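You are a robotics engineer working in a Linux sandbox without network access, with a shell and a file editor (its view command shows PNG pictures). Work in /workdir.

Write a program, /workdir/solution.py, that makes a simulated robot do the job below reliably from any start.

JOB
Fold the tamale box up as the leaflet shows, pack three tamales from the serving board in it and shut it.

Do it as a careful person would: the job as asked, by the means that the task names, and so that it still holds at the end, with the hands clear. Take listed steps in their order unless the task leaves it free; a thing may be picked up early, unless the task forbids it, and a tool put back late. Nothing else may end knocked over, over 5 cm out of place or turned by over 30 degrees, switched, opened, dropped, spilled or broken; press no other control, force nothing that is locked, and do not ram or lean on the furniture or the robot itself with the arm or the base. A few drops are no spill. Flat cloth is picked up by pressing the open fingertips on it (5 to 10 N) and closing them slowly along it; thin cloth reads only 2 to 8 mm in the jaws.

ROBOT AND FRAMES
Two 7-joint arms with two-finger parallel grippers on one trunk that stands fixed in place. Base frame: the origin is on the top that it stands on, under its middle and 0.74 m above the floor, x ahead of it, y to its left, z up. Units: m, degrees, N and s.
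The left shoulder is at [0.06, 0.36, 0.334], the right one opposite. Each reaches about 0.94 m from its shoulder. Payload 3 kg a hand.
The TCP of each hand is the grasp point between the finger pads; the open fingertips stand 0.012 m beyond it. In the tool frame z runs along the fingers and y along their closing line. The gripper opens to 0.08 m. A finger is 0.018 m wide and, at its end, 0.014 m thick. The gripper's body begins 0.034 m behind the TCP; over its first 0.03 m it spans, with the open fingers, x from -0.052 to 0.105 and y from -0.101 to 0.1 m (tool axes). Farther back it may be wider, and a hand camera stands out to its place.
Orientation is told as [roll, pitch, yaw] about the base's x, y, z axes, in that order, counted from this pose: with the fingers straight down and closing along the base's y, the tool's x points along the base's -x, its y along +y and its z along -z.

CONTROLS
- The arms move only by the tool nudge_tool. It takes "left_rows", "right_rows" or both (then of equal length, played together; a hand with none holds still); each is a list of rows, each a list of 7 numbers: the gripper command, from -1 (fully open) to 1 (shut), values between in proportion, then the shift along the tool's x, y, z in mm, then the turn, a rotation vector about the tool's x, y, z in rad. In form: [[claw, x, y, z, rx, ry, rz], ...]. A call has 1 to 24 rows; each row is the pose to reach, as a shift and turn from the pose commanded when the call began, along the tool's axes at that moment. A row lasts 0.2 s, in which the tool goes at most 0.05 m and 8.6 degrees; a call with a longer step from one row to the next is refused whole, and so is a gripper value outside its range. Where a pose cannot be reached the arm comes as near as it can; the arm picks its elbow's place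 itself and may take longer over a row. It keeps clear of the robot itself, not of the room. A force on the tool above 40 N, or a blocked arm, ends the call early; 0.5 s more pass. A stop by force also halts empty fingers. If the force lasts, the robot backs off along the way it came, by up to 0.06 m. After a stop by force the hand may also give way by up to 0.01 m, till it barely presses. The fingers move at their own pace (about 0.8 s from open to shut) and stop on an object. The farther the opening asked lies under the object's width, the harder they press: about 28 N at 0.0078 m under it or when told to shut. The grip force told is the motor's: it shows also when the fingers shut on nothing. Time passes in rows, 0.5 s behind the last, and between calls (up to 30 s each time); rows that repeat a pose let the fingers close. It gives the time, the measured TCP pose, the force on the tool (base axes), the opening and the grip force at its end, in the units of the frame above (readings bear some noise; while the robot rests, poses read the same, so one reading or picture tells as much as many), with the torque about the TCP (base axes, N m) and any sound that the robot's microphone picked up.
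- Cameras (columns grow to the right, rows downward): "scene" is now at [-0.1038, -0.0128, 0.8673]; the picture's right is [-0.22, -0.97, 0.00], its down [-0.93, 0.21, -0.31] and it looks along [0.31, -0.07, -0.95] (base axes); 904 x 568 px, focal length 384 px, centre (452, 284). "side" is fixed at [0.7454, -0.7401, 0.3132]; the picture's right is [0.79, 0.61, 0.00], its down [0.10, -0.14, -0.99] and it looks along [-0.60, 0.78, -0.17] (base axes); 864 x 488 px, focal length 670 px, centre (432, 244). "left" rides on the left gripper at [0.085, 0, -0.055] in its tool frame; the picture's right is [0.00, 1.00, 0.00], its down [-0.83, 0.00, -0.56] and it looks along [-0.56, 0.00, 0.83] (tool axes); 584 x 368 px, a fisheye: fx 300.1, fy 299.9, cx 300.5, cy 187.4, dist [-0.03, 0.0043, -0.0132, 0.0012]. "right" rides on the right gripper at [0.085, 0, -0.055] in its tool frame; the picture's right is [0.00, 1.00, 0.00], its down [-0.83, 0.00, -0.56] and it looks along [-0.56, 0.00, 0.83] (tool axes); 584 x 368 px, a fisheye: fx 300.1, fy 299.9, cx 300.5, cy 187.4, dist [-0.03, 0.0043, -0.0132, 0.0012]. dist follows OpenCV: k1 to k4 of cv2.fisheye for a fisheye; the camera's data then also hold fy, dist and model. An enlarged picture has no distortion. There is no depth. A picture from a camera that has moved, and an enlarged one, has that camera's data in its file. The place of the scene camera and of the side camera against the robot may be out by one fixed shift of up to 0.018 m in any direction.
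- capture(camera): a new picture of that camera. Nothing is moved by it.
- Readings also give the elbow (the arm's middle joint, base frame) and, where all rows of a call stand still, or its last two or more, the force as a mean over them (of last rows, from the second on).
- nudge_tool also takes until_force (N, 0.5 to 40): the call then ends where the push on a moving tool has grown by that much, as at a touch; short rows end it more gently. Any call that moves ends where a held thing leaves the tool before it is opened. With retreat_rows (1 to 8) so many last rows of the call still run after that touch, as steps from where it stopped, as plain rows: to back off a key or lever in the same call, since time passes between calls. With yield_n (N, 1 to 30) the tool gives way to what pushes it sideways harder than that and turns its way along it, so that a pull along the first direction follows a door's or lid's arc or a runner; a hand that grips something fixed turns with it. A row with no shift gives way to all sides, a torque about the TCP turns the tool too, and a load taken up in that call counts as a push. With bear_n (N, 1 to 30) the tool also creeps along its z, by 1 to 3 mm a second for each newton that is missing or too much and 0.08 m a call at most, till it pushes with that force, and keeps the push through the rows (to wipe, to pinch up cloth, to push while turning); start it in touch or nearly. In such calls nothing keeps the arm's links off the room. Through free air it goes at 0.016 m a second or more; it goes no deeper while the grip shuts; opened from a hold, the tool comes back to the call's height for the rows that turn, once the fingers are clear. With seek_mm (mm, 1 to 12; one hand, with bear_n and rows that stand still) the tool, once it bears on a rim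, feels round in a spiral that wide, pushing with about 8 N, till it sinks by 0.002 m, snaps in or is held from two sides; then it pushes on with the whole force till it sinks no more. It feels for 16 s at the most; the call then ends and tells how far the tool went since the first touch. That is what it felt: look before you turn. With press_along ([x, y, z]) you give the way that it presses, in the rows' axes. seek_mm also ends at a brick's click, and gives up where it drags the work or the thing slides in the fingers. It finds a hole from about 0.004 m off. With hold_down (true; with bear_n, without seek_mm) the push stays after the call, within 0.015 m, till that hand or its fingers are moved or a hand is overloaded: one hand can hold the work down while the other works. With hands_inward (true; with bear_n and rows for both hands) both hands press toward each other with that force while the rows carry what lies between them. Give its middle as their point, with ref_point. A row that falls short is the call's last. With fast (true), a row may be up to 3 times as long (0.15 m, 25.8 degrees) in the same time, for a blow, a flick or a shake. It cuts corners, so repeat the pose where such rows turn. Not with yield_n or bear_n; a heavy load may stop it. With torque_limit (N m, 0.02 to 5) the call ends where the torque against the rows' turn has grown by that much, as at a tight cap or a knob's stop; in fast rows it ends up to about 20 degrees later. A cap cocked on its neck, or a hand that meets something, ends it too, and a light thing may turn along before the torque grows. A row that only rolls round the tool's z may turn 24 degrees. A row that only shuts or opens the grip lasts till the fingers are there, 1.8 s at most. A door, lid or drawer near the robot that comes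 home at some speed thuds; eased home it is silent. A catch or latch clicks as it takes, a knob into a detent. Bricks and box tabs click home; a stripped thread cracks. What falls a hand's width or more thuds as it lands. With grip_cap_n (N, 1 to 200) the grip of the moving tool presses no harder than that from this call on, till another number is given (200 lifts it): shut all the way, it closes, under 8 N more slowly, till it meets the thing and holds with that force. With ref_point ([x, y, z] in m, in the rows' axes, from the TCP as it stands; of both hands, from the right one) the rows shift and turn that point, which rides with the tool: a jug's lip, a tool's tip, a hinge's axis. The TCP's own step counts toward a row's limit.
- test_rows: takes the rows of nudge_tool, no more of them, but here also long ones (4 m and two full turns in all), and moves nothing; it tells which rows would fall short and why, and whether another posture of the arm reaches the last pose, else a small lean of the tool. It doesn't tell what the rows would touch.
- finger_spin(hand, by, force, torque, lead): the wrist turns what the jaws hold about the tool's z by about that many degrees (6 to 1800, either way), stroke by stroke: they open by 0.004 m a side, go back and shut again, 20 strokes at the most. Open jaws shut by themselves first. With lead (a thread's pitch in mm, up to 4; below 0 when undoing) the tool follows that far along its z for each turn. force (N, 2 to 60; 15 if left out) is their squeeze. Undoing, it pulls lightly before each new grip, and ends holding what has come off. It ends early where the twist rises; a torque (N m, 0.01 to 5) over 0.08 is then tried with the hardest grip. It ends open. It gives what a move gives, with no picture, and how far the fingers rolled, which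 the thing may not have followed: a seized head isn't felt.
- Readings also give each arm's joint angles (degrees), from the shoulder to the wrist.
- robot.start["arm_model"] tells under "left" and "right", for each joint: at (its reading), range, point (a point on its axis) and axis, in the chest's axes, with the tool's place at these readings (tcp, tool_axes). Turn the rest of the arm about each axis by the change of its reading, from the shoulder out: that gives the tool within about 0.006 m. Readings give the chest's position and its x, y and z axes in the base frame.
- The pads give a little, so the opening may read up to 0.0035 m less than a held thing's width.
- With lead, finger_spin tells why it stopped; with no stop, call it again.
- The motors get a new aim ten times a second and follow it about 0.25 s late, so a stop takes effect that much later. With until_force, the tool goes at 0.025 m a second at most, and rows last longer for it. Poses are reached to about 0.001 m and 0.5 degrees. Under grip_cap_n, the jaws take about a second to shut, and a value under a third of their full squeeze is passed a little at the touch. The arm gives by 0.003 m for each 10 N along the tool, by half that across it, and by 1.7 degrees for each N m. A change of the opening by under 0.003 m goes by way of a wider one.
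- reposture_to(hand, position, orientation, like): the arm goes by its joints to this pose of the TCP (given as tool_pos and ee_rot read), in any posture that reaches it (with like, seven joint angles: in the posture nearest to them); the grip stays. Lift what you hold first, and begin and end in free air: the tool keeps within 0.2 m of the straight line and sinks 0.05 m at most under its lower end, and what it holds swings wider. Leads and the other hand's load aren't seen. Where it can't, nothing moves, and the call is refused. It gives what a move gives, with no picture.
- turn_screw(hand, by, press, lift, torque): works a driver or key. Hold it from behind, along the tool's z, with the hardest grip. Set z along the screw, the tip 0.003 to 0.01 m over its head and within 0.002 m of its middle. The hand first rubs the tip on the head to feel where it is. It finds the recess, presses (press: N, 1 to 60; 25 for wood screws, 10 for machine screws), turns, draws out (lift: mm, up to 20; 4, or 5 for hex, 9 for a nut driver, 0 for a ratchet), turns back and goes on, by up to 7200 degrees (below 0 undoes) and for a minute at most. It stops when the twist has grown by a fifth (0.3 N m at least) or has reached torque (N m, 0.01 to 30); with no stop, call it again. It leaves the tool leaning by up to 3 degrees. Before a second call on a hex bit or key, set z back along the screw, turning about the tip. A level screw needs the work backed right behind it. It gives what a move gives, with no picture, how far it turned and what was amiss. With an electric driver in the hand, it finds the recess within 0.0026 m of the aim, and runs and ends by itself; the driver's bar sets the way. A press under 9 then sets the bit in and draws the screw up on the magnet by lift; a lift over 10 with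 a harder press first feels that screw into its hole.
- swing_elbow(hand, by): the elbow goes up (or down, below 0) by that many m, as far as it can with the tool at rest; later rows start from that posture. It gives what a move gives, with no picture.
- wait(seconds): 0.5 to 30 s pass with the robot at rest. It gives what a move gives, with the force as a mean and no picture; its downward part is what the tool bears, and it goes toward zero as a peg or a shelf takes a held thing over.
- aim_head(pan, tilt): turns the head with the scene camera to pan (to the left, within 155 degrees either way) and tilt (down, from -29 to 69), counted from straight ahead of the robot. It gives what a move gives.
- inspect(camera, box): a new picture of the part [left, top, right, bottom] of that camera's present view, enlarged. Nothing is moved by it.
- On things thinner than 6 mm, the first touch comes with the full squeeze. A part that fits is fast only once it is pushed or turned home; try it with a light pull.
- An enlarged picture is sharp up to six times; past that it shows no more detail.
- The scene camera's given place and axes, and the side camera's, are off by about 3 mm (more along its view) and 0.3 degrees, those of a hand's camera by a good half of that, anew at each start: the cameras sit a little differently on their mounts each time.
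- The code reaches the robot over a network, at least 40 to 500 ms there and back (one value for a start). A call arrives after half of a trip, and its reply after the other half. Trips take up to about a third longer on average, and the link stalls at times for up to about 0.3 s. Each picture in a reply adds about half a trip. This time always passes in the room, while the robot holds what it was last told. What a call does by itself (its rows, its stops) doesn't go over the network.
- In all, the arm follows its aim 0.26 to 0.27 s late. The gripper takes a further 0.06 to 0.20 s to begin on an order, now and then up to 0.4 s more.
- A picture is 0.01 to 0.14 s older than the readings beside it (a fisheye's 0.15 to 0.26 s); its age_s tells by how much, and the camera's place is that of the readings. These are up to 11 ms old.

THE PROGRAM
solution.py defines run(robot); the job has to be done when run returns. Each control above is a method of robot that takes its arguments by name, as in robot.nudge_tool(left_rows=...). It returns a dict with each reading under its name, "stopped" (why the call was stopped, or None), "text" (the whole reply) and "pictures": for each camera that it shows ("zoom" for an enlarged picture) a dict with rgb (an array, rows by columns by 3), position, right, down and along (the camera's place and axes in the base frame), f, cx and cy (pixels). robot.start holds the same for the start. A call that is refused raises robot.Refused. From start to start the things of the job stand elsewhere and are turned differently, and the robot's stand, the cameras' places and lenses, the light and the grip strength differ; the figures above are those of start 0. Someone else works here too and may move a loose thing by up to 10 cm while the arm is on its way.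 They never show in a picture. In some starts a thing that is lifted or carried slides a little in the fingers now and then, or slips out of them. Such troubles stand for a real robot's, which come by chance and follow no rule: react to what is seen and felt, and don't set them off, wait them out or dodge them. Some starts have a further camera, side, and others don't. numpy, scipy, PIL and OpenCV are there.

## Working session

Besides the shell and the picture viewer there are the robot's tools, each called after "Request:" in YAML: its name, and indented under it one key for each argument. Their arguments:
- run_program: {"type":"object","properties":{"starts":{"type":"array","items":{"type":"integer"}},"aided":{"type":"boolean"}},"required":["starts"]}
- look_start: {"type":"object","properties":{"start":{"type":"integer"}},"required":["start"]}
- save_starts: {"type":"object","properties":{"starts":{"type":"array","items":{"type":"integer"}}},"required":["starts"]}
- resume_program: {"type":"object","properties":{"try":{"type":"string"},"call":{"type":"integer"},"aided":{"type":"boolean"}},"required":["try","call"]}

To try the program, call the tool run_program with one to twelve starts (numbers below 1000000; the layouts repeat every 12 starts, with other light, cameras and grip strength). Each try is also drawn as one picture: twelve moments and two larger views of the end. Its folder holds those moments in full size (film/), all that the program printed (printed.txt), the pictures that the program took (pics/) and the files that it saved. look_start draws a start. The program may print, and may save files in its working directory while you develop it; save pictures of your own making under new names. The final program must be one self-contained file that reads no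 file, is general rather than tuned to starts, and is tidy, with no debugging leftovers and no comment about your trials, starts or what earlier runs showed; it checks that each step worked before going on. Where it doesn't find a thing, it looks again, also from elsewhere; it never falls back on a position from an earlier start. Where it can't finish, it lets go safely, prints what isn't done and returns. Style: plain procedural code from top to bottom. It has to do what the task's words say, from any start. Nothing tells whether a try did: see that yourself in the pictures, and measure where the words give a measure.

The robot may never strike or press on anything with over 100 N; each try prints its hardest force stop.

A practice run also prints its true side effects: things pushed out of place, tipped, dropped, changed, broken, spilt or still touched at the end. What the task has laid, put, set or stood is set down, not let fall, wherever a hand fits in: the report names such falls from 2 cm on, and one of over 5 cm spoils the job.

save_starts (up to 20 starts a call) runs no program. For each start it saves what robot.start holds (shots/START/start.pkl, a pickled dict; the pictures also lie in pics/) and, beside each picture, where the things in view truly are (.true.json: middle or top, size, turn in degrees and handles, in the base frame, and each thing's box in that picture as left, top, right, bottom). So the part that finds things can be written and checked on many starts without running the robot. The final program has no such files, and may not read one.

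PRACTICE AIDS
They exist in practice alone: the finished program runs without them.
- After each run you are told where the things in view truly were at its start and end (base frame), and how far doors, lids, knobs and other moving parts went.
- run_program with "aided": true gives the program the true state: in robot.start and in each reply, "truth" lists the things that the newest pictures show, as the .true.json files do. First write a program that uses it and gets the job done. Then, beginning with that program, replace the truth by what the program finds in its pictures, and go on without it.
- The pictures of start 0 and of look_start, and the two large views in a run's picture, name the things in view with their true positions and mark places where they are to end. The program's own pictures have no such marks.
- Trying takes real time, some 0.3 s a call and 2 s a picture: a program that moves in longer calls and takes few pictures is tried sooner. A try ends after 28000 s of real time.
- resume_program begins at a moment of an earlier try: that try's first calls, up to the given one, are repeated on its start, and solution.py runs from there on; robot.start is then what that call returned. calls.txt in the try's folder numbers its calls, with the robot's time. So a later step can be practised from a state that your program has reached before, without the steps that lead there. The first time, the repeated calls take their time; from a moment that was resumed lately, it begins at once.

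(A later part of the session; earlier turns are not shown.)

```bash
cd /workdir; ls dev runs | head -100; cat dev/base.py
```

```text
dev:
base.py
e1.py
e10.py
e11.py
e12.py
e13.py
e14.py
e15.py
e16.py
e17.py
e18.py
e19.py
e2.py
e20.py
e21.py
e22.py
e23.py
e24.py
e25.py
e26.py
e27.py
e28.py
e29.py
e3.py
e4.py
e5.py
e6.py
e7.py
e8.py
e9.py
kin.py
last.sh
lib0.py
lib1.py
m.py
mock.py
mont.py
ops.py
ops_old.py
ops_old2.py
opt.py
r1.py
r2.py
s1.py
s2.py
util.py
x.py

runs:
002_start8
003_start8
004_start0
005_start0
006_start0
007_start0
008_start0
009_start0
010_start0
010_start3
010_start9
011_start0
012_start0
013_start0
014_start0
015_start0
016_start0
017_start0
018_start0
019_start0
020_start0
021_start0
022_start0
023_start0
024_start0
025_start9
026_start9
027_start7
028_start3
029_start7
030_start7
031_start7
032_start7
033_start7
034_start7
035_start7
036_start7
037_start7
038_start7
039_start7
040_start7
041_start7
042_start7
043_start7
044_start7
045_start7
046_start7
047_start7
048_start0
049_start0
import numpy as np, cv2, time, re
from scipy.spatial.transform import Rotation as Rot
DOWN = np.diag([-1.0, 1.0, -1.0])
X, Y, Z = np.eye(3)
OPEN, SHUT = -1.0, 1.0
class S: pass
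class Abort(Exception): pass
def rot(axis, deg): return Rot.from_rotvec(np.asarray(axis, float) * np.radians(deg)).as_matrix()
def cs(a): return np.cos(np.radians(a)), np.sin(np.radians(a))
def claw(w): return float(np.clip(1 - w / 40, -1, 1))
def reading(h, name): return S.last[S.arm[h] + '_' + name]
def measured(h):
    R = S.M @ Rot.from_euler('xyz', reading(h, 'ee_rot'), degrees=True).as_matrix() @ DOWN @ S.M
    return 1000 * S.M @ reading(h, 'tool_pos'), R
def force(h):
    f = S.last.get(S.arm[h] + '_mean force', reading(h, 'wrist_force'))
    return rot(Z, -S.box[2]) @ S.M @ f
def begin(robot, m):
    S.robot = robot; S.last = robot.start; S.m = m; S.M = np.diag([1.0, m, 1.0])
    S.arm = {'L': 'left', 'F': 'right'} if m > 0 else {'L': 'right', 'F': 'left'}
    S.cmd = {h: measured(h) for h in 'LF'}
    S.grip = {h: claw(1000 * reading(h, 'opening')) for h in 'LF'}
    S.box = np.zeros(3); S.model = getattr(S, 'model', None) or robot.start.get('arm_model') or __import__('pickle').load(open('/workdir/shots/0/start.pkl', 'rb'))['arm_model']
def pose(x, y, z, yaw=0, lx=0, ly=0, frame=(0, 0, 0)):
    F = rot(Z, frame[2])
    R = F @ rot(Y, lx) @ rot(X, -ly) @ rot(Z, yaw) @ DOWN
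    return F @ [x, y, z] + [frame[0], frame[1], 0] - 12 * R[:, 2], R
def at(x, y, z, yaw=0, lx=0, ly=0): return pose(x, y, z, yaw, lx, ly, S.box)
def tip(h, p=None):
    p, R = p or measured(h)
    return rot(Z, -S.box[2]) @ (p + 12 * R[:, 2] - [S.box[0], S.box[1], 0])
def shifted(p, x=0, y=0, z=0): return p[0] + rot(Z, S.box[2]) @ [x, y, z], p[1]
def between(a, b, t):
    return a[0] + (b[0] - a[0]) * t, a[1] @ Rot.from_rotvec(Rot.from_matrix(a[1].T @ b[1]).as_rotvec() * t).as_matrix()
def row(base, p, g):
    turn = S.m * S.M @ Rot.from_matrix(base[1].T @ p[1]).as_rotvec()
    return [float(v) for v in (g, *(S.M @ base[1].T @ (p[0] - base[0])), *turn)]
def steps(paths, step, turn):
    """The paths cut into rows: a list of {hand: (place, axes, claw)}."""
    rows = []; now = {h: (*S.cmd[h], S.grip[h]) for h in paths}
    for goals in zip(*paths.values()):
        goals = {h: (*goal, now[h][2])[:3] for h, goal in zip(paths, goals)}
        count = max(max(np.linalg.norm(goals[h][0] - now[h][0]) / step, np.degrees(Rot.from_matrix(now[h][1].T @ goals[h][1]).magnitude()) / turn) for h in paths)
        count = max(1, int(np.ceil(count - 1e-6)))
        rows += [{h: (*between(now[h], goals[h], (k + 1) / count), goals[h][2]) for h in paths} for k in range(count)]
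        now = goals
    return rows
def play(rows, tag, **kw):
    """Returns the rows that are left after a stop."""
    done = 0
    for part in np.array_split(np.arange(len(rows)), -(-len(rows) // 24)):
        S.last = S.robot.nudge_tool(**{S.arm[h] + '_rows': [row(S.cmd[h], rows[i][h][:2], rows[i][h][2]) for i in part] for h in rows[0]}, **kw)
        short = [k for k in S.last if 'out of reach' in k]
        if short: print('   SHORT', tag, [(k[:5], S.last[k][:150]) for k in short])
        if S.last['stopped'] or short:
            k = re.search(r'row (\d+)', S.last['stopped'] or '')
            left = rows[part[0] + max(0, min(int(k.group(1)), len(part)) - 3):] if k else rows[part[-1]:]
            for h in 'LF' if S.last['stopped'] else rows[0]: S.cmd[h] = measured(h)
            for h in rows[0]: S.grip[h] = left[0][h][2]
            return left
        for h, (p, R, g) in rows[part[-1]].items(): S.cmd[h], S.grip[h] = (p, R), g
    return []
def move(step=40, turn=8.0, settle=0, tag='', L=None, F=None, gentle=False, **kw):
    paths = {h: p for h, p in (('L', L), ('F', F)) if p}; aims = {h: (*S.cmd[h], S.grip[h]) for h in 'LF'}
    rows = steps(paths, step, turn); rows += rows[-1:] * settle
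    for k in range(4):
        rows = play(rows, tag, **kw)
        if not rows or gentle or 'until_force' in kw: break
        if step > 10 or k == 3 or 'passed its limit' not in (S.last['stopped'] or ''):
            show(tag, paths); posture('L'); posture('F'); S.fails = getattr(S, 'fails', 0) + 1
            if S.fails > getattr(S, 'allow', 0): raise Abort()
            return S.last
        print('   STOP', tag, S.last['stopped'][8:100], len(rows))
        rows = [{**aims, **r} for r in rows]; rows = steps({h: [rows[0][h]] for h in 'LF'}, 2, 2) + rows
    if 'bear_n' in kw:
        for h in paths: S.cmd[h] = measured(h)
    show(tag, paths)
    return S.last
def grip(h, g, settle=1, **kw): return move(**{h: [(*S.cmd[h], g)]}, settle=settle, **kw)
# ---- practice helpers
def r1(v): return '[' + ' '.join(f'{x:.1f}' for x in v) + ']'
def things(): return {t['name'].replace('tamale box ', ''): t for t in S.last.get('truth', [])}
def hinges():
    near, far = ('left', 'right') if S.m > 0 else ('right', 'left')
    out = []
    for k, v in sorted(things().items()):
        if 'now' in v and abs(v['now']) > 1.5:
            k = k.replace(near, 'N').replace(far, 'F').replace('front ear', 'fe').replace('back ear', 'be').replace('lid wing', 'wg').replace('side', 's').replace(' wall', '').replace('wall ', '').replace(' ', '')
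            out.append(f"{k}={v['now']:.0f}")
    for k in ('box leaflet', 'serving board'):
        if k in things():
            c = 1000 * np.array(things()[k]['centre']); S.seen = getattr(S, 'seen', {})
            if np.abs(c - S.seen.setdefault(k, c)).max() > 1.5: out.append(f'MOVED {k} {r1(c - S.seen[k])}'); S.seen[k] = c
    b = things().get('tamale box')
    if b: out.append(f"box={r1(truepose())}" + (f" tilt={b['tilt']}" if b['tilt'] else ''))
    return ' '.join(out)
def truepose():
    b = things()['tamale box']
    yaw = b['yaw'] if S.m > 0 else 180 - b['yaw']
    return np.array([1000 * b['centre'][0], 1000 * S.m * b['centre'][1], (yaw + 180) % 360 - 180])
def show(tag, hands):
    st = S.last['stopped'] or ''
    if getattr(S, 'verbose', 0):
        for h in hands: print(f"   {h} {[int(v) for v in measured(h)[0]]} q", [int(v) for v in reading(h, 'joint angles')])
    if (not tag or tag in ('swing', 'park')) and not st:
        text = hinges()
        if 'MOVED' in text: print('   ', S.last['t'], text)
        return
    s = f"{tag} t={S.last['t']:.0f}"
    for h in hands: s += f" {h}={r1(tip(h))} e={r1(tip(h) - tip(h, S.cmd[h]))} f={r1(force(h))} q4,5={int(reading(h, 'joint angles')[3])},{int(reading(h, 'joint angles')[4])}"
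    print(s, 'touch' if 'as much as was asked' in st else st[8:90], '|', hinges())
def snap(*cams):
    for c in cams:
        try: S.last = {**S.last, 'truth': S.robot.capture(camera=c).get('truth', [])}
        except S.robot.Refused: pass
    print('   SNAP', hinges())
def reach(h, poses):
    r = S.robot.test_rows(**{S.arm[h] + '_rows': [row(S.cmd[h], p, S.grip[h]) for p in poses]})
    return r['text'][:170]
def aided_begin(robot):
    b = [t for t in robot.start['truth'] if t['name'] == 'tamale box'][0]
    begin(robot, 1 if abs(b['yaw']) < 90 else -1)
    S.box = truepose(); hinges()
def press(h, p, newtons, tag=''):
    move(**{h: [shifted(p, z=10)]}, settle=2)
    move(**{h: [shifted(p, z=-newtons / 3.3)]}, step=2.5, settle=3, tag=tag)
import re
def first_short(h, via, poses):
    t = S.robot.test_rows(**{S.arm[h] + '_rows': [row(S.cmd[h], p, S.grip[h]) for p in via + poses]})['text']
    m = re.search(r'fall short: row ([\d, ]+) \(row \d+: ([^;]*)', t)
    if not m: return len(poses), ''
    k = [int(v) for v in m.group(1).split(',')]
    return k[0] - 1 - len(via), m.group(2).replace("the arm would meet the robot's ", '').replace(' at its end (1 is at the shoulder)', '').replace('joint ', 'j')
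def posture(h): print('   ', h, 'q', [int(v) for v in reading(h, 'joint angles')], 'elbow', [int(v) for v in 1000 * S.M @ reading(h, 'elbow')])
def run(robot):
    try: main(robot)
    except Abort: snap('side'); print('ABORTED')
    except robot.Refused as e: print('REFUSED', e)
```

```bash
cd /workdir; cat dev/ops.py; cat dev/s1.py dev/s2.py dev/m.py dev/e28.py
```

```text
from scipy.optimize import least_squares
def chain(h, q):
    """Tool place, tool axes and the points on the joints' axes at these joint angles."""
    m = S.model['left' if h == 'L' else 'right']; R = np.eye(3); t = np.array([0, 0, 334.0]); points = []
    for p, a, d in zip(1000 * np.array(m['point']), m['axis'], q - np.array(m['at'])):
        points.append(R @ p + t); R = R @ rot(a / np.linalg.norm(a), d); t = points[-1] - R @ p
    return R @ m['tcp'] * 1000 + t, R @ np.array(m['tool_axes']).T, points
def elbow_out(h, points):
    """How far the elbow stands off the upright plane through shoulder and wrist, in degrees, away from the mast."""
    line = points[5] - points[1]; line /= np.linalg.norm(line); arm = points[3] - points[1]
    return np.degrees(np.arctan2(arm @ np.cross(Z, line) * (1 if h == 'L' else -1), arm @ (Z - line * line[2])))
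def joints_for(h, goal, out):
    side = 1 if h == 'L' else -1; p, R = goal
    def miss(q):
        a, B, points = chain(h, q)
        return np.r_[a - p, 200 * Rot.from_matrix(B @ R.T).as_rotvec(), elbow_out(h, points) - out]
    azimuth = np.degrees(np.arctan2(360 - side * p[1], p[0] - 60))
    yaw = (side * np.degrees(np.arctan2(-R[1, 0], -R[0, 0])) + 250) % 360 - 250
    return least_squares(miss, [azimuth - 2 * out, 15 + abs(out) / 2, 2 * out, 150, -out, 30, azimuth + yaw + out], xtol=1e-5, max_nfev=60).x
def go(h, goal, out, tag=''):
    p, R = goal; like = joints_for(h, goal, out)
    for k in range(2):
        try:
            S.last = S.robot.reposture_to(hand=S.arm[h], position=list(S.M @ p / 1000), like=list(like),
                                          orientation=list(Rot.from_matrix(S.M @ R @ S.M @ DOWN).as_euler('xyz', degrees=True)))
            break
        except S.robot.Refused:
            print('   REFUSED', h, [int(v) for v in reading(h, 'joint angles')], [int(v) for v in like])
            if k == 0: move(**{h: [goal]}, step=25, turn=6, settle=1)
    S.cmd[h] = goal; show(tag, h)
    if S.last['stopped']: raise Abort()
    miss = np.abs(like - reading(h, 'joint angles')).max()
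    if miss > 8: print('   POSTURE', [int(v) for v in like], [int(v) for v in reading(h, 'joint angles')])
def locate():
    S.last = S.robot.wait(seconds=0.5); S.box = truepose()
def lift(h, dz=60):
    move(**{h: [shifted(S.cmd[h], z=z) for z in (2.5, 5, 7.5, 10, 14, 20, dz)]}, step=20)
PARK = {'L': (350, 170, 320, -60), 'F': (330, -170, 220, 45)}
def park(*hands, via=()):
    move(**{h: list(via) + [pose(*PARK[h])] for h in hands}, settle=1, tag='park')
def spot(x, y):
    """The place on the flat blank (box frame) nearest to a place on the table."""
    p = (rot(Z, -S.box[2]) @ [x - S.box[0], y - S.box[1], 0])[:2]
    return min((np.clip(p, lo, hi) for lo, hi in (([-100, -65], [100, 65]), ([-50, -125], [50, 200]))), key=lambda q: np.hypot(*(q - p)))
def slide(goal, x, y, yaw):
    start = S.box
    move(F=[(*at(x, y, 75, yaw), OPEN), at(x, y, 13, yaw)], step=25, settle=2)
    move(F=[at(x, y, 0, yaw)], step=2.5, settle=3, tag='press')
    move(F=[pose(x, y, 0, yaw, frame=start + t * (goal - start)) for t in np.linspace(0, 1, 5)[1:]], step=4.5, turn=3, settle=2, tag='slide')
    lift('F', 75); locate()
def fetch(goal):
    for k in range(5):
        miss = np.array(goal) - S.box
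        if np.hypot(*miss[:2]) < 9 and abs(miss[2]) < 4: return
        slide(S.box + 1.1 * miss, *spot(170, 70), 20 - S.box[2] - miss[2] / 2)
def against(point, normals, yaw, lx=0, ly=0):
    """Pose whose shut fingertips touch the planes through a point (box frame)."""
    R = pose(0, 0, 0, yaw, lx, ly)[1]; point = np.array(point, float)
    for n in normals:
        v = -R.T @ n
        point = point + n * (5.5 * abs(v[0]) + 14 * abs(v[1]) - 3.5 * v[2] + 3.5 * np.hypot(v[0], v[2]))
    return at(*point, yaw, lx, ly)
def other(h): return 'F' if h == 'L' else 'L'
def rest_on(h, x, y, yaw):
    move(**{h: [at(x, y, 12, yaw)]}, step=25, settle=2)
    move(**{h: [at(x, y, 2, yaw)]}, step=2.5, settle=1)
def bear(h, newtons=23):
    for k in range(3):
        miss = newtons - force(h)[2]
        if abs(miss) < 3 or (k and hasattr(S, 'mock')): break
        move(**{h: [shifted(S.cmd[h], z=-np.clip(miss / 3, -3, 7.5))]}, step=2.5, settle=3, tag='bear')
def raise_flap(h, hinge, u, width, hand0, hand1, push, final=92):
    go = lambda path, **kw: move(**{h: path}, **kw)
    hinge = np.array([*hinge, 0.0]); hand0 = np.array(hand0, float); hand1 = np.array(hand1, float)
    edge = lambda out, z: against(hinge + u * out + Z * z, [u, Z], *(hand0 + (hand1 - hand0) * np.clip(1 - out / (width - 6), 0, 1)))
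    height = lambda: (tip(h) - tip(h, edge(width, 0)))[2]
    go([edge(width + 5, 12)], step=18, settle=1)
    go([edge(width + 5, 3)], step=3, settle=2)
    offset = height() - 3
    go([edge(width + 5, -0.6 - offset)], step=0.6, settle=2, tag='land', gentle=True)
    bear(other(h))
    low = 0.7 - min(offset, 1.0) * 0.5
    out = width - push / 3
    go([edge(width + 5, low), edge(width + 5, low), edge(out, low)], step=1.0, settle=3, tag='push')
    for k in range(3):
        miss = push - u @ force(h)
        if miss < 1.5 or hasattr(S, 'mock'): break
        out -= min(miss / 2.2, 4)
        go([edge(out, low)], step=1.2, settle=2, tag='push')
    off = 0 if hasattr(S, 'mock') else u @ (tip(h) - tip(h, edge(width, 0))) + 0.5
    S.box[:2] += (rot(Z, S.box[2]) @ u * off)[:2]; out -= off
    arc = lambda a: edge(out - width * (1 - cs(a)[0]), low + (width - 4) * cs(a)[1])
    go([arc(a) for a in np.arange(3, 58, 3)], settle=1, tag='arc')
    go([edge(width * 0.9, width * 0.85), edge(width + 3, width * 0.55), edge(width + 3, 6)], step=6, settle=1, tag='drop')
    face = lambda a: edge(0.55 * width / np.tan(np.radians(a)), 0.55 * width)
    go([edge(width * 0.88, 7), edge(width * 0.72, 20), edge(width * 0.5, 27), face(75), face(final)], step=4, settle=2, tag='up')
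    go([edge(0.2 * width, 0.62 * width), edge(0.75 * width, width), edge(0.8 * width, width + 25)], step=8, settle=1, tag='back')
def wall_pose(s, y, r, lean, yaw, out=0):
    c, n = cs(lean)
    return at(s * (86.5 + out - r * n), y, 1.5 + r * c, yaw, -s * lean)
def pinch(h, s, y, yaw, psi, lean=0, out=8, width=64, r=20):
    grip(h, claw(width), 0); go(h, wall_pose(s, y, 88, lean, yaw, out), psi)
    move(**{h: [wall_pose(s, y, r, lean, yaw, out)]}, step=14, settle=1)
    move(**{h: [(*wall_pose(s, y, r, lean, yaw, out * (1 - t)), claw(width * (1 - t))) for t in np.linspace(0, 1, 8)[1:]]}, step=10, settle=4, tag='pinch')
    S.hold = (h, s, y, yaw, r); S.lean = lean
def tilt(lean):
    h, s, y, yaw, r = S.hold
    move(**{h: [wall_pose(s, y, r, a, yaw) for a in np.linspace(S.lean, lean, 8)[1:]]}, settle=2, tag='lean'); S.lean = lean
def carry(goal, lean=None):
    h, s, y, yaw, r = S.hold; start = S.box; path = []; lean = S.lean if lean is None else lean
    for t in np.linspace(0, 1, 7)[1:]:
        S.box = start + t * (np.array(goal) - start); path.append(wall_pose(s, y, r, S.lean + t * (lean - S.lean), yaw))
    move(**{h: path}, step=10, turn=4, settle=2, tag='carry'); S.lean = lean
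def release():
    h, s, y, yaw, r = S.hold
    move(**{h: [(*wall_pose(s, y, r, S.lean, yaw, 10 * t), claw(60 * t)) for t in (0.25, 0.5, 0.75, 1)]}, settle=2)
    move(**{h: [wall_pose(s, y, 85, S.lean, yaw, 10)]}, step=15, tag='release')
def ear_pose(s, e, off, angle, hand, z=28, radius=38):
    c, n = cs(angle)
    return at(s * (86.5 + off - radius * n), e * (71 + radius * c), z, *hand)
def fold_ear(h, s, e, off, hand0, hand1, out, final=110):
    hand = lambda a: np.array(hand0) + (np.array(hand1) - hand0) * np.clip(a / 90, 0, 1)
    arc = lambda a: ear_pose(s, e, off, a, hand(a), 28 + min(a, 60) / 7.5)
    start = lambda z: at(s * (114 + 1.7 * off), e * 106, z, *hand0)
    grip(h, SHUT, 0); go(h, start(90), out); move(**{h: [start(28)]}, step=15)
    move(**{h: [arc(a) for a in np.arange(0, 61, 15)]}, step=7, tag='ear60')
    move(**{h: [arc(a) for a in np.linspace(75, final, 5)]}, step=7, settle=2, tag='earmax')
    move(**{h: [arc(a) for a in np.linspace(final, 20, 5)[1:]] + [ear_pose(s, e, off, -20, hand0, 40), start(95)]}, step=14, tag='earoff')
def resume(robot, m, grips):
    begin(robot, m); S.grip = grips; locate(); hinges()
ASIDE = {'L': (335, 190, 270, -20, 15), 'F': (335, -230, 190, 30, 12)}
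def aside(h): go(h, pose(*ASIDE[h]), 30, 'aside')
def sides(foot):
    move(**{h: [(np.r_[S.cmd[h][0][:2], 330], S.cmd[h][1])] for h in 'LF'})
    move(F=[pose(330, -260, 300, 30)]); move(L=[pose(330, 20, 300, -20), pose(280, 0, 130, -20)], tag='pre'); go('L', pose(280, 20, 130, -20, 10), 25); aside('L')
    move(F=[pose(250, -60, 200, 20), pose(170, 70, 100, 20)], tag='pre'); go('F', pose(170, 70, 100, 20), 20); locate()
    fetch([min(165, foot - 185), 115, 10])
    grip('F', OPEN, 0); go('F', at(-55, -5, 60, 15), 25)
    rest_on('F', -55, -5, 15)
    grip('L', SHUT, 0); go('L', at(165, 5, 100, 0, 15), 37)
    raise_flap('L', (86.5, 5), X, 52, (0, 0, 0), (0, 28, 0), 14, 85)
    aside('L'); lift('F', 90); aside('F'); locate()
    pinch('L', 1, -45, -90, 20, 0, 14, 72, 16); tilt(26)
    carry([min(227, foot - 125), 135, 11]); release(); aside('L'); locate()
    grip('F', SHUT, 0); go('F', at(-143, -15, 80, 0, 15), 30); move(F=[at(-153, -15, 30, 0, 15)], tag='come')
    grip('L', claw(36), 0); go('L', at(70, -10, 90, -30, 10), 35)
    rest_on('L', 58, -10, -30)
    raise_flap('F', (-86.5, -15), -X, 52, (0, 15, 0), (0, -4, 0), 14, 118)
    go('F', pose(130, 0, 110, 30, 15), 20); aside('F'); lift('L', 25); move(L=[at(65, -35, 95, -45, 12)]); locate()
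def ears(foot):
    pinch('L', 1, -50, -90, 15, 12, 4, 76, 22)
    carry([foot - 175, 70, -8], 0); release(); locate()
    pinch('L', 1, 48, -90, 15, 0, 6, 60, 22)
    carry([foot - 128, 138, 7], 14)
    fold_ear('F', -1, -1, 13, (44, 18, -13), (44, 15, -13), 10)
    go('F', at(20, -130, 110, 90, -10, -10), 15)
    carry([foot - 170, 114, -6], 3)
    fold_ear('F', 1, -1, 0, (100, -15, -15), (100, -17, -15), 22)
    go('F', at(40, -110, 110, 60, -10, -5), 12)
    carry([foot - 146, 132, 16], 0)
def main(robot):
    aided_begin(robot); S.allow = 0; foot = getattr(S, 'foot', 370)
    sides(foot); print('EARS'); ears(foot)
    snap('side')
def main(robot):
    resume(robot, -1, {'L': claw(36), 'F': SHUT}); foot = 370
    aside('F'); lift('L', 25); move(L=[at(65, -35, 95, -45, 12)]); locate()
    ears(foot); snap('side')
```

```bash
cd /workdir; cat dev/mock.py dev/opt.py; cat /tmp/o5.py; ls runs/051_start7 runs/051_start7/film; tail -20 runs/051_start7/calls.txt | cut -c1-200
```

```text
"""kinematic stand-in: python3 dev/mock.py eN [foot] ; prints clearances per tagged move (canonical frame, m=+1)"""
import sys; sys.path.insert(0, '/workdir/dev')
from kin import *
HAND = np.array([[0, y, -57, 23] for y in np.linspace(-77, 77, 9)] + [[0, y, -82, 28] for y in np.linspace(-72, 72, 7)] + [[-36, 0, -60, 17], [90, 0, -62, 16], [65, 0, -72, 9], [40, 0, -82, 12], [-30, -30, -125, 28]], float)
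def parts(h, q, w=0):
    p, R, P, A = fk(h, q); out = {}
    def cap(n, a, b, r): out[n] = np.array([np.r_[x, r] for x in np.linspace(a, b, max(2, int(np.linalg.norm(b - a) / 22)))])
    u = (P[2] - P[1]) / np.linalg.norm(P[2] - P[1]); f = A[4] * np.sign(A[4] @ (P[4] - P[3])); side = -A[5] if h == 'L' else A[5]
    cap('col', P[0] - [0, 0, 300], P[0], 62); cap('l2', P[1] - 60 * A[1], P[1] + 60 * A[1], 60); cap('l3', P[1], P[2] - 70 * u, 60)
    cap('elb', P[3] - 55 * A[3], P[3] + 55 * A[3], 58); cap('fore', P[4] - 310 * f, P[4] - 210 * f, 58)
    cap('strip', P[4] - 200 * f + 70 * side, P[4] - 60 * f + 80 * side, 28); cap('wrist', P[4] + 70 * side, P[4] - 10 * side, 50)
    z = R[:, 2]; cap('l7', p - 260 * z, p - 140 * z, 44)
    H = np.vstack([HAND[:-1], [[0, s * (w / 2 + 7), zz, 9] for s in (1, -1) for zz in (3, -12, -26)]])
    out['hand'] = np.c_[H[:, :3] @ R.T + p, H[:, 3]]
    return out
def flat(d, keys=None):
    keys = keys or list(d); return np.vstack([d[k] for k in keys]), sum(([k] * len(d[k]) for k in keys), [])
def near(a, b):
    D = np.linalg.norm(a[0][:, None, :3] - b[0][None, :, :3], axis=2) - a[0][:, None, 3] - b[0][None, :, 3]
    i, j = np.unravel_index(D.argmin(), D.shape); return D[i, j], a[1][i] + '/' + b[1][j]
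POLES = (np.vstack([np.c_[np.linspace([0, 0, 0], [-104, s * 20, 867], 45), np.full(45, 13)] for s in (1, -1)]), [''] * 90)
def clear(q, w, foot, hands='LF'):
    d = {h: parts(h, q[h], w[h]) for h in 'LF'}; a = {h: flat(d[h]) for h in 'LF'}
    out = {'arms': near(a['L'], a['F'])}
    for h in hands:
        out[h + 'pole'] = near(a[h], POLES)
        out[h + 'self'] = near(flat(d[h], ['strip', 'wrist', 'l7', 'hand']), flat(d[h], ['col', 'l2', 'l3']))
        b = a[h][0]; zc = np.clip((b[:, 2] + 0.5 * (b[:, 0] - foot)) / 1.25, 0, 265)
        e = np.linalg.norm(b[:, :3] - np.c_[foot + 0.5 * zc, np.clip(b[:, 1], -40, 420), zc], axis=1) * np.where((b[:, 0] > foot + 0.5 * b[:, 2]) & (b[:, 2] < 265) & (b[:, 1] > -40), -1, 1) - b[:, 3]
        out[h + 'leaf'] = (e.min(), a[h][1][e.argmin()])
        m = np.minimum(q[h] - LO, HI - q[h]); out[h + 'lim'] = (m.min(), f'j{m.argmin() + 1}')
    return out
LIMIT = {'arms': 35, 'pole': 28, 'self': 48, 'leaf': 12, 'lim': 6}
class Mock:
    class Refused(Exception): pass
    def __init__(s, foot=350):
        s.q = {'L': np.array([25.11, 8.71, 4.27, 111.68, -0.74, 59.64, 29.68]), 'F': np.array([1.94, -18.21, 4.53, 147.43, 1.82, 50.75, 5.11])}
        s.w = {'L': 80, 'F': 80}; s.t = 0; s.foot = foot; s.worst = {}; s.start = s.read()
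    def read(s):
        r = {'t': s.t, 'stopped': None, 'text': '', 'truth': []}
        for h, n in (('L', 'left'), ('F', 'right')):
            p, R, P, A = fk(h, s.q[h])
            r.update({n + '_tool_pos': p / 1000, n + '_ee_rot': Rot.from_matrix(R @ DOWN).as_euler('xyz', degrees=True), n + '_opening': s.w[h] / 1000,
                      n + '_wrist_force': np.zeros(3), n + '_joint angles': s.q[h], n + '_elbow': P[3] / 1000})
        return r
    def note(s, hands):
        for k, v in clear(s.q, s.w, s.foot, hands).items():
            if k not in s.worst or v[0] < s.worst[k][0]: s.worst[k] = v
    def nudge_tool(s, left_rows=None, right_rows=None, **kw):
        rows = {h: r for h, r in (('L', left_rows), ('F', right_rows)) if r}; base = {h: fk(h, s.q[h])[:2] for h in rows}; last = None
        for i in range(len(next(iter(rows.values())))):
            for h in rows:
                r = rows[h][i]; p, R = base[h]; goal = (p + R @ r[1:4], R @ Rot.from_rotvec(r[4:]).as_matrix()); cur = fk(h, s.q[h])[:2]
                n = 1 + int(np.linalg.norm(goal[0] - cur[0]) / 15)
                for t in np.linspace(0, 1, n + 1)[1:]:
                    q = ik(h, between(cur, goal, t), s.q[h])
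                    if q is None: s.worst[h + 'lim'] = (-99, 'ik')
                    else: s.q[h] = q
                s.w[h] = (1 - r[0]) * 40
            s.t += 0.2
            qq = np.r_[s.q['L'], s.q['F']]
            if last is None or np.abs(qq - last).max() > 1.5: s.note(list(rows)); last = qq
        s.note(list(rows)); s.t += 0.9
        return s.read()
    def wait(s, seconds): s.t += seconds + 0.5; return s.read()
    def capture(s, camera): return s.read()
    def swing_elbow(s, hand, by):
        h = 'L' if hand == 'left' else 'F'; goal = fk(h, s.q[h])[:2]; z = lambda q: fk(h, q)[2][3][2]; want = z(s.q[h]) + 1000 * by
        prev = None; extra = {}
        for k in range(150):
            v = np.linalg.svd(jac(h, s.q[h])[2])[2][-1]; v = v * (np.sign(v[6] - v[4]) * -np.sign(by) if prev is None else np.sign(v @ prev)); prev = v
            q = ik(h, goal, s.q[h] + 3 * v)
            if (z(s.q[h]) - want) * np.sign(by) > -5: break
            if by > 0 and z(q) < z(s.q[h]) + 0.15 * (abs(v[0]) < 0.6): extra = {'out of reach': 1}; break
            s.q[h] = q
            if k % 3 == 0: s.note([h])
        s.t += 1.3; return {**s.read(), **extra}
    def reposture_to(s, hand, position, orientation, like):
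        h = 'L' if hand == 'left' else 'F'; goal = (1000 * np.array(position), Rot.from_euler('xyz', orientation, degrees=True).as_matrix() @ DOWN)
        q1 = ik(h, goal, like); q0 = s.q[h]
        a = fk(h, q0)[0]; dev = np.zeros(3)
        for t in np.linspace(0, 1, 20):
            s.q[h] = q0 + t * (q1 - q0); s.note([h]); d = fk(h, s.q[h])[0] - a - t * (goal[0] - a); dev = max(dev, d, key=np.linalg.norm)
        if np.linalg.norm(dev) > 40: print('   wander', np.round(dev))
        s.t += 4; return s.read()
    def report(s):
        bad = [f"{k}={v[0]:.0f}({v[1]})" for k, v in s.worst.items() if v[0] < LIMIT.get(k, LIMIT.get(k[1:]))]
        s.worst = {}; return ' '.join(bad)
if __name__ == '__main__':
    exec(open('/workdir/dev/base.py').read()); exec(open('/workdir/dev/ops.py').read()); exec(open(f'/workdir/dev/{sys.argv[1]}.py').read())
    def show(tag, hands):
        bad = S.robot.report()
        if bad or (tag and len(sys.argv) > 3): print(f"{tag:8s} t={S.last['t']:.0f}", *[f"{h}{np.round(measured(h)[0]).astype(int).tolist()} q{np.round(S.robot.q[h]).astype(int).tolist()}".replace(', ', ',') for h in hands], '!!' * bool(bad), bad)
    def aided_begin(robot): begin(robot, 1); S.box = np.array([139, 133, 6.0]); S.mock = True; S.foot = robot.foot
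    def locate(): pass
    def posture(h): pass
    def snap(*a): pass
    real_slide = slide
    def slide(goal, *a): real_slide(goal, *a); S.box = S.box + (goal - S.box) / 1.1
    main(Mock(float(sys.argv[2]) if len(sys.argv) > 2 else 350))
"""search of two-arm set-ups: make(v) gives {hand: [poses]}; sL, sF are swings (degrees of self-motion) from the highest elbow"""
import sys; sys.path.insert(0, '/workdir/dev')
from mock import *
exec(open('/workdir/dev/base.py').read()); exec(open('/workdir/dev/ops.py').read())
S.model = AM
def posture_at(h, goal, out):
    side = 1 if h == 'L' else -1; p, R = goal
    azimuth = np.degrees(np.arctan2(360 - side * p[1], p[0] - 60))
    yaw = (side * np.degrees(np.arctan2(-R[1, 0], -R[0, 0])) + 250) % 360 - 250
    q = np.array([azimuth - 2 * out, 15 + abs(out) / 2, 2 * out, 150, -out, 30, azimuth + yaw + out], float)
    for k in range(40):
        a, B, P, A = fk(h, q); psi = elbow_out(h, P)
        e = np.r_[(p - a) / 1000, Rot.from_matrix(R @ B.T).as_rotvec(), np.radians(out - psi)]
        if np.linalg.norm(e) < 3e-4: return q
        g = []
        for i in range(7):
            Q = P.copy(); Q[i + 1:] += 1e-4 * np.cross(A[i], P[i + 1:] - P[i]); g.append(np.radians(elbow_out(h, Q) - psi) / 1e-4 if i < 4 else 0)
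        J = np.vstack([np.cross(A, a - P).T / 1000, A.T, g]); d = J.T @ np.linalg.solve(J @ J.T + 1e-5 * np.eye(7), e)
        q += np.degrees(d * min(1, 0.35 / np.abs(d).max()))
    return None
def score(sets, foot, w, show=False):
    """sets: list of {hand: (psi, [poses])}"""
    total = []
    for paths in sets:
        q = {h: posture_at(h, paths[h][1][0], paths[h][0]) for h in 'LF'}; worst = {}; q0 = dict(q)
        if q['L'] is None or q['F'] is None: return -999
        for i in range(max(len(p[1]) for p in paths.values())):
            for h in 'LF':
                P = paths[h][1]
                if 0 < i < len(P):
                    for t in (0.5, 1):
                        q[h] = ik(h, between(P[i - 1], P[i], t), q[h])
                        if q[h] is None: return -999
            for k, v in clear(q, w, foot).items():
                if k not in worst or v[0] < worst[k][0]: worst[k] = v
        total += [(v[0] - LIMIT.get(k, LIMIT.get(k[1:]))) * (2 if 'leaf' in k or 'lim' in k else 1) for k, v in worst.items()]
        if show: print('   ', {h: np.round(q0[h]).astype(int).tolist() for h in 'LF'}, ' '.join(f"{k}={v[0]:.0f}({v[1]})" for k, v in worst.items() if v[0] < 8 + LIMIT.get(k, LIMIT.get(k[1:]))))
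    return -6 * np.log(np.exp(-np.array(total) / 6).sum())
def search(make, bounds, foot, w, n=700, seed=0, cost=None):
    rng = np.random.default_rng(seed); names = list(bounds); lo, hi = np.array([bounds[k] for k in names], float).T
    def f(x, show=False):
        v = dict(zip(names, x)); r = score(make(v), foot, w, show)
        return r - (cost(v) if cost else 0)
    pop = sorted(((f(x), i, x) for i, x in enumerate(lo + (hi - lo) * rng.random((n // 5, len(lo))))), reverse=True)[:8]
    for k in range(n * 4 // 5):
        a, b, c = (pop[i][2] for i in rng.integers(0, len(pop), 3))
        x = np.clip(pop[0][2] * 0.5 + a * 0.5 + 0.7 * (b - c) + (hi - lo) * rng.normal(0, 0.1 * (1 - k / n), len(lo)) * (rng.random(len(lo)) < 0.5), lo, hi)
        pop = sorted(pop + [(f(x), n + k, x)], reverse=True)[:8]
    print(f'foot {foot} score {pop[0][0]:.0f}', {k: int(round(v)) for k, v in zip(names, pop[0][2])}); f(pop[0][2], True)
def arc(s, y, yaw, l0, l1):
    return [against(np.array([s * (86.5 + out), y, z]), [s * X, Z], yaw, s * (l0 + (l1 - l0) * t)) for out, z, t in ((57, 1, 0), (24, 42, 0.55), (-4, 49, 1))]
def misfit(box, foot, farup=False, nearup=False, front=True):
    pts = [(82, -186, 0), (87, -128, 0), (126, 184, 0), (126, 243, 0), (82, 265, 0), (65, 310, 0)] if front else [(87, -76, 0), (126, 184, 0), (126, 243, 0), (82, 265, 0), (65, 310, 0)]
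    side = lambda up: [(112, -109, 45), (108, -128, 37), (90, -128, 3), (112, 112, 45)] if up else [(127, -128, 0), (138, -109, 0), (138, 112, 0)]
    P = np.array([p for p in pts + side(farup)] + [(-x, y, z) for x, y, z in pts + side(nearup)], float)
    P = P @ rot(Z, box[2]).T + [box[0], box[1], 0]
    leaf = np.minimum(P[:, 0] - 0.5 * P[:, 2] - foot + 8, P[:, 1] + 50).max(); board = np.minimum(-124 - P[:, 1], 295 - P[:, 0]).max()
    return max(leaf, 0) + max(board, 0)

def earpath(s, e, h0, h1, deep=True):
    h0 = np.array(h0, float); h1 = np.array(h1, float)
    pts = [(128, 108, 80, 0), (128, 108, 28, 0), (72, 112, 28, 0.4), (52, 72, 28, 0.7)] + [(88, 36, 28, 1), (70, 45, 85, 1)] * deep
    return [at(s * x, e * y, z, *(h0 + (h1 - h0) * t)) for x, y, z, t in pts]
def earpath(s, e, h0, h1, off=13, final=110):
    h0 = np.array(h0, float); h1 = np.array(h1, float)
    return [at(s * (114 + 1.7 * off), e * 106, z, *h0) for z in (90, 28)] + [ear_pose(s, e, off, a, h0 + (h1 - h0) * min(1, a / 90), 36) for a in (10, 60, final)] + [ear_pose(s, e, off, 20, h1, 90)]
import sys; sys.path.insert(0,'/workdir/dev')
exec(open('/workdir/dev/opt.py').read())
foot=float(sys.argv[1]); kind=sys.argv[2]
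def P(x,y,z,w,lx,ly,yaw=0):
    p,R=at(x,y,z,yaw,lx,ly); return p-R[:,1]*(w/2+7),R
def make(v):
    S.box=np.array([v['cx'],v['cy'],v['yaw']])
    if kind=='roll':
        x=v['xr']; path=[P(x,-200,60,0,0,0),P(x,-200,1,0,0,0),P(x,-160,78,0,v['lx']/2,v['ly']/3),P(x,-85,95,0,v['lx'],v['ly']),P(x,-33,55,40,v['lx'],v['ly']),P(x,-42,25,40,v['lx'],v['ly']/2),P(x,-58,20,10,v['lx'],0)]
        return [{'L':(v['sH'],[wall_pose(1,50,22,0,-90)]),'F':(v['sP'],path)}]
    hands=((v['a'],v['lx0'],v['ly']),(v['a'],v['lx1'],v['ly']))
    if kind=='nb': return [{'L':(v['sH'],[wall_pose(1,v['hy'],22,v['lean'],-90)]),'F':(v['sP'],earpath(-1,1,*hands))}]
    if kind in('nf','ff'): return [{'L':(v['sH'],[wall_pose(1,50,22,v['lean'],-90)]),'F':(v['sP'],earpath(-1 if kind=='nf' else 1,-1,*hands,13 if kind=='nf' else 2))}]
    F=(v['sH'],[at(v['hx'],v['hy'],z,v['hyaw']) for z in (70,3)])
    return [{'F':F,'L':(v['sP'],earpath(1,1,*hands))},{'F':F,'L':(v['sQ'],[wall_pose(1,50,r,v['lean'],-90,6) for r in (88,22)])}]
B=dict(cx=(foot-210,foot-105),cy=(55,160),yaw=(-20,40),sH=(0,50),sP=(-10,50))
if kind=='roll': B.update(xr=(-64,47),lx=(-20,5),ly=(-28,0))
else: B.update(lx0=(-18,20),lx1=(-18,18),ly=(-15,15),lean=(-10,20))
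B.update({'nb':dict(hy=(-55,0),a=(-20,130)),'nf':dict(a=(-20,130)),'ff':dict(a=(-20,130)),'fb':dict(hx=(-30,30),hy=(-150,-90),hyaw=(30,130),a=(-180,0),sQ=(0,40)),'roll':{}}[kind])
def cost(v):
    c=2*misfit([v['cx'],v['cy'],v['yaw']],foot,True,True)
    return c+(2*max(0,-122-(v['cy']+v['xr']*cs(v['yaw'])[1]-216*cs(v['yaw'])[0])) if kind=='roll' else abs(v['lx0']-v['lx1'])/10)
print(kind,end=' '); search(make,B,foot,{'F':80,'L':30} if kind=='fb' else {'F':0,'L':3},n=900,cost=cost)
runs/051_start7:
calls.txt
film
film.png
pics
printed.txt
solution.py

runs/051_start7/film:
00_147s.png
01_155s.png
02_155s.png
03_170s.png
04_181s.png
05_191s.png
06_191s.png
07_204s.png
08_216s.png
09_229s.png
10_229s.png
11_234s.png
82 182.4 s nudge_tool
83 190.8 s nudge_tool
84 194.3 s nudge_tool
85 195.1 s nudge_tool
86 198.9 s reposture_to
87 200.6 s nudge_tool
88 204.0 s nudge_tool
89 206.2 s nudge_tool
90 209.9 s nudge_tool
91 213.5 s reposture_to
92 215.7 s nudge_tool
93 216.5 s nudge_tool
94 218.2 s reposture_to
95 219.8 s nudge_tool
96 223.4 s nudge_tool
97 225.7 s nudge_tool
98 229.3 s nudge_tool
99 231.2 s reposture_to
100 233.4 s nudge_tool
101 233.5 s capture
```

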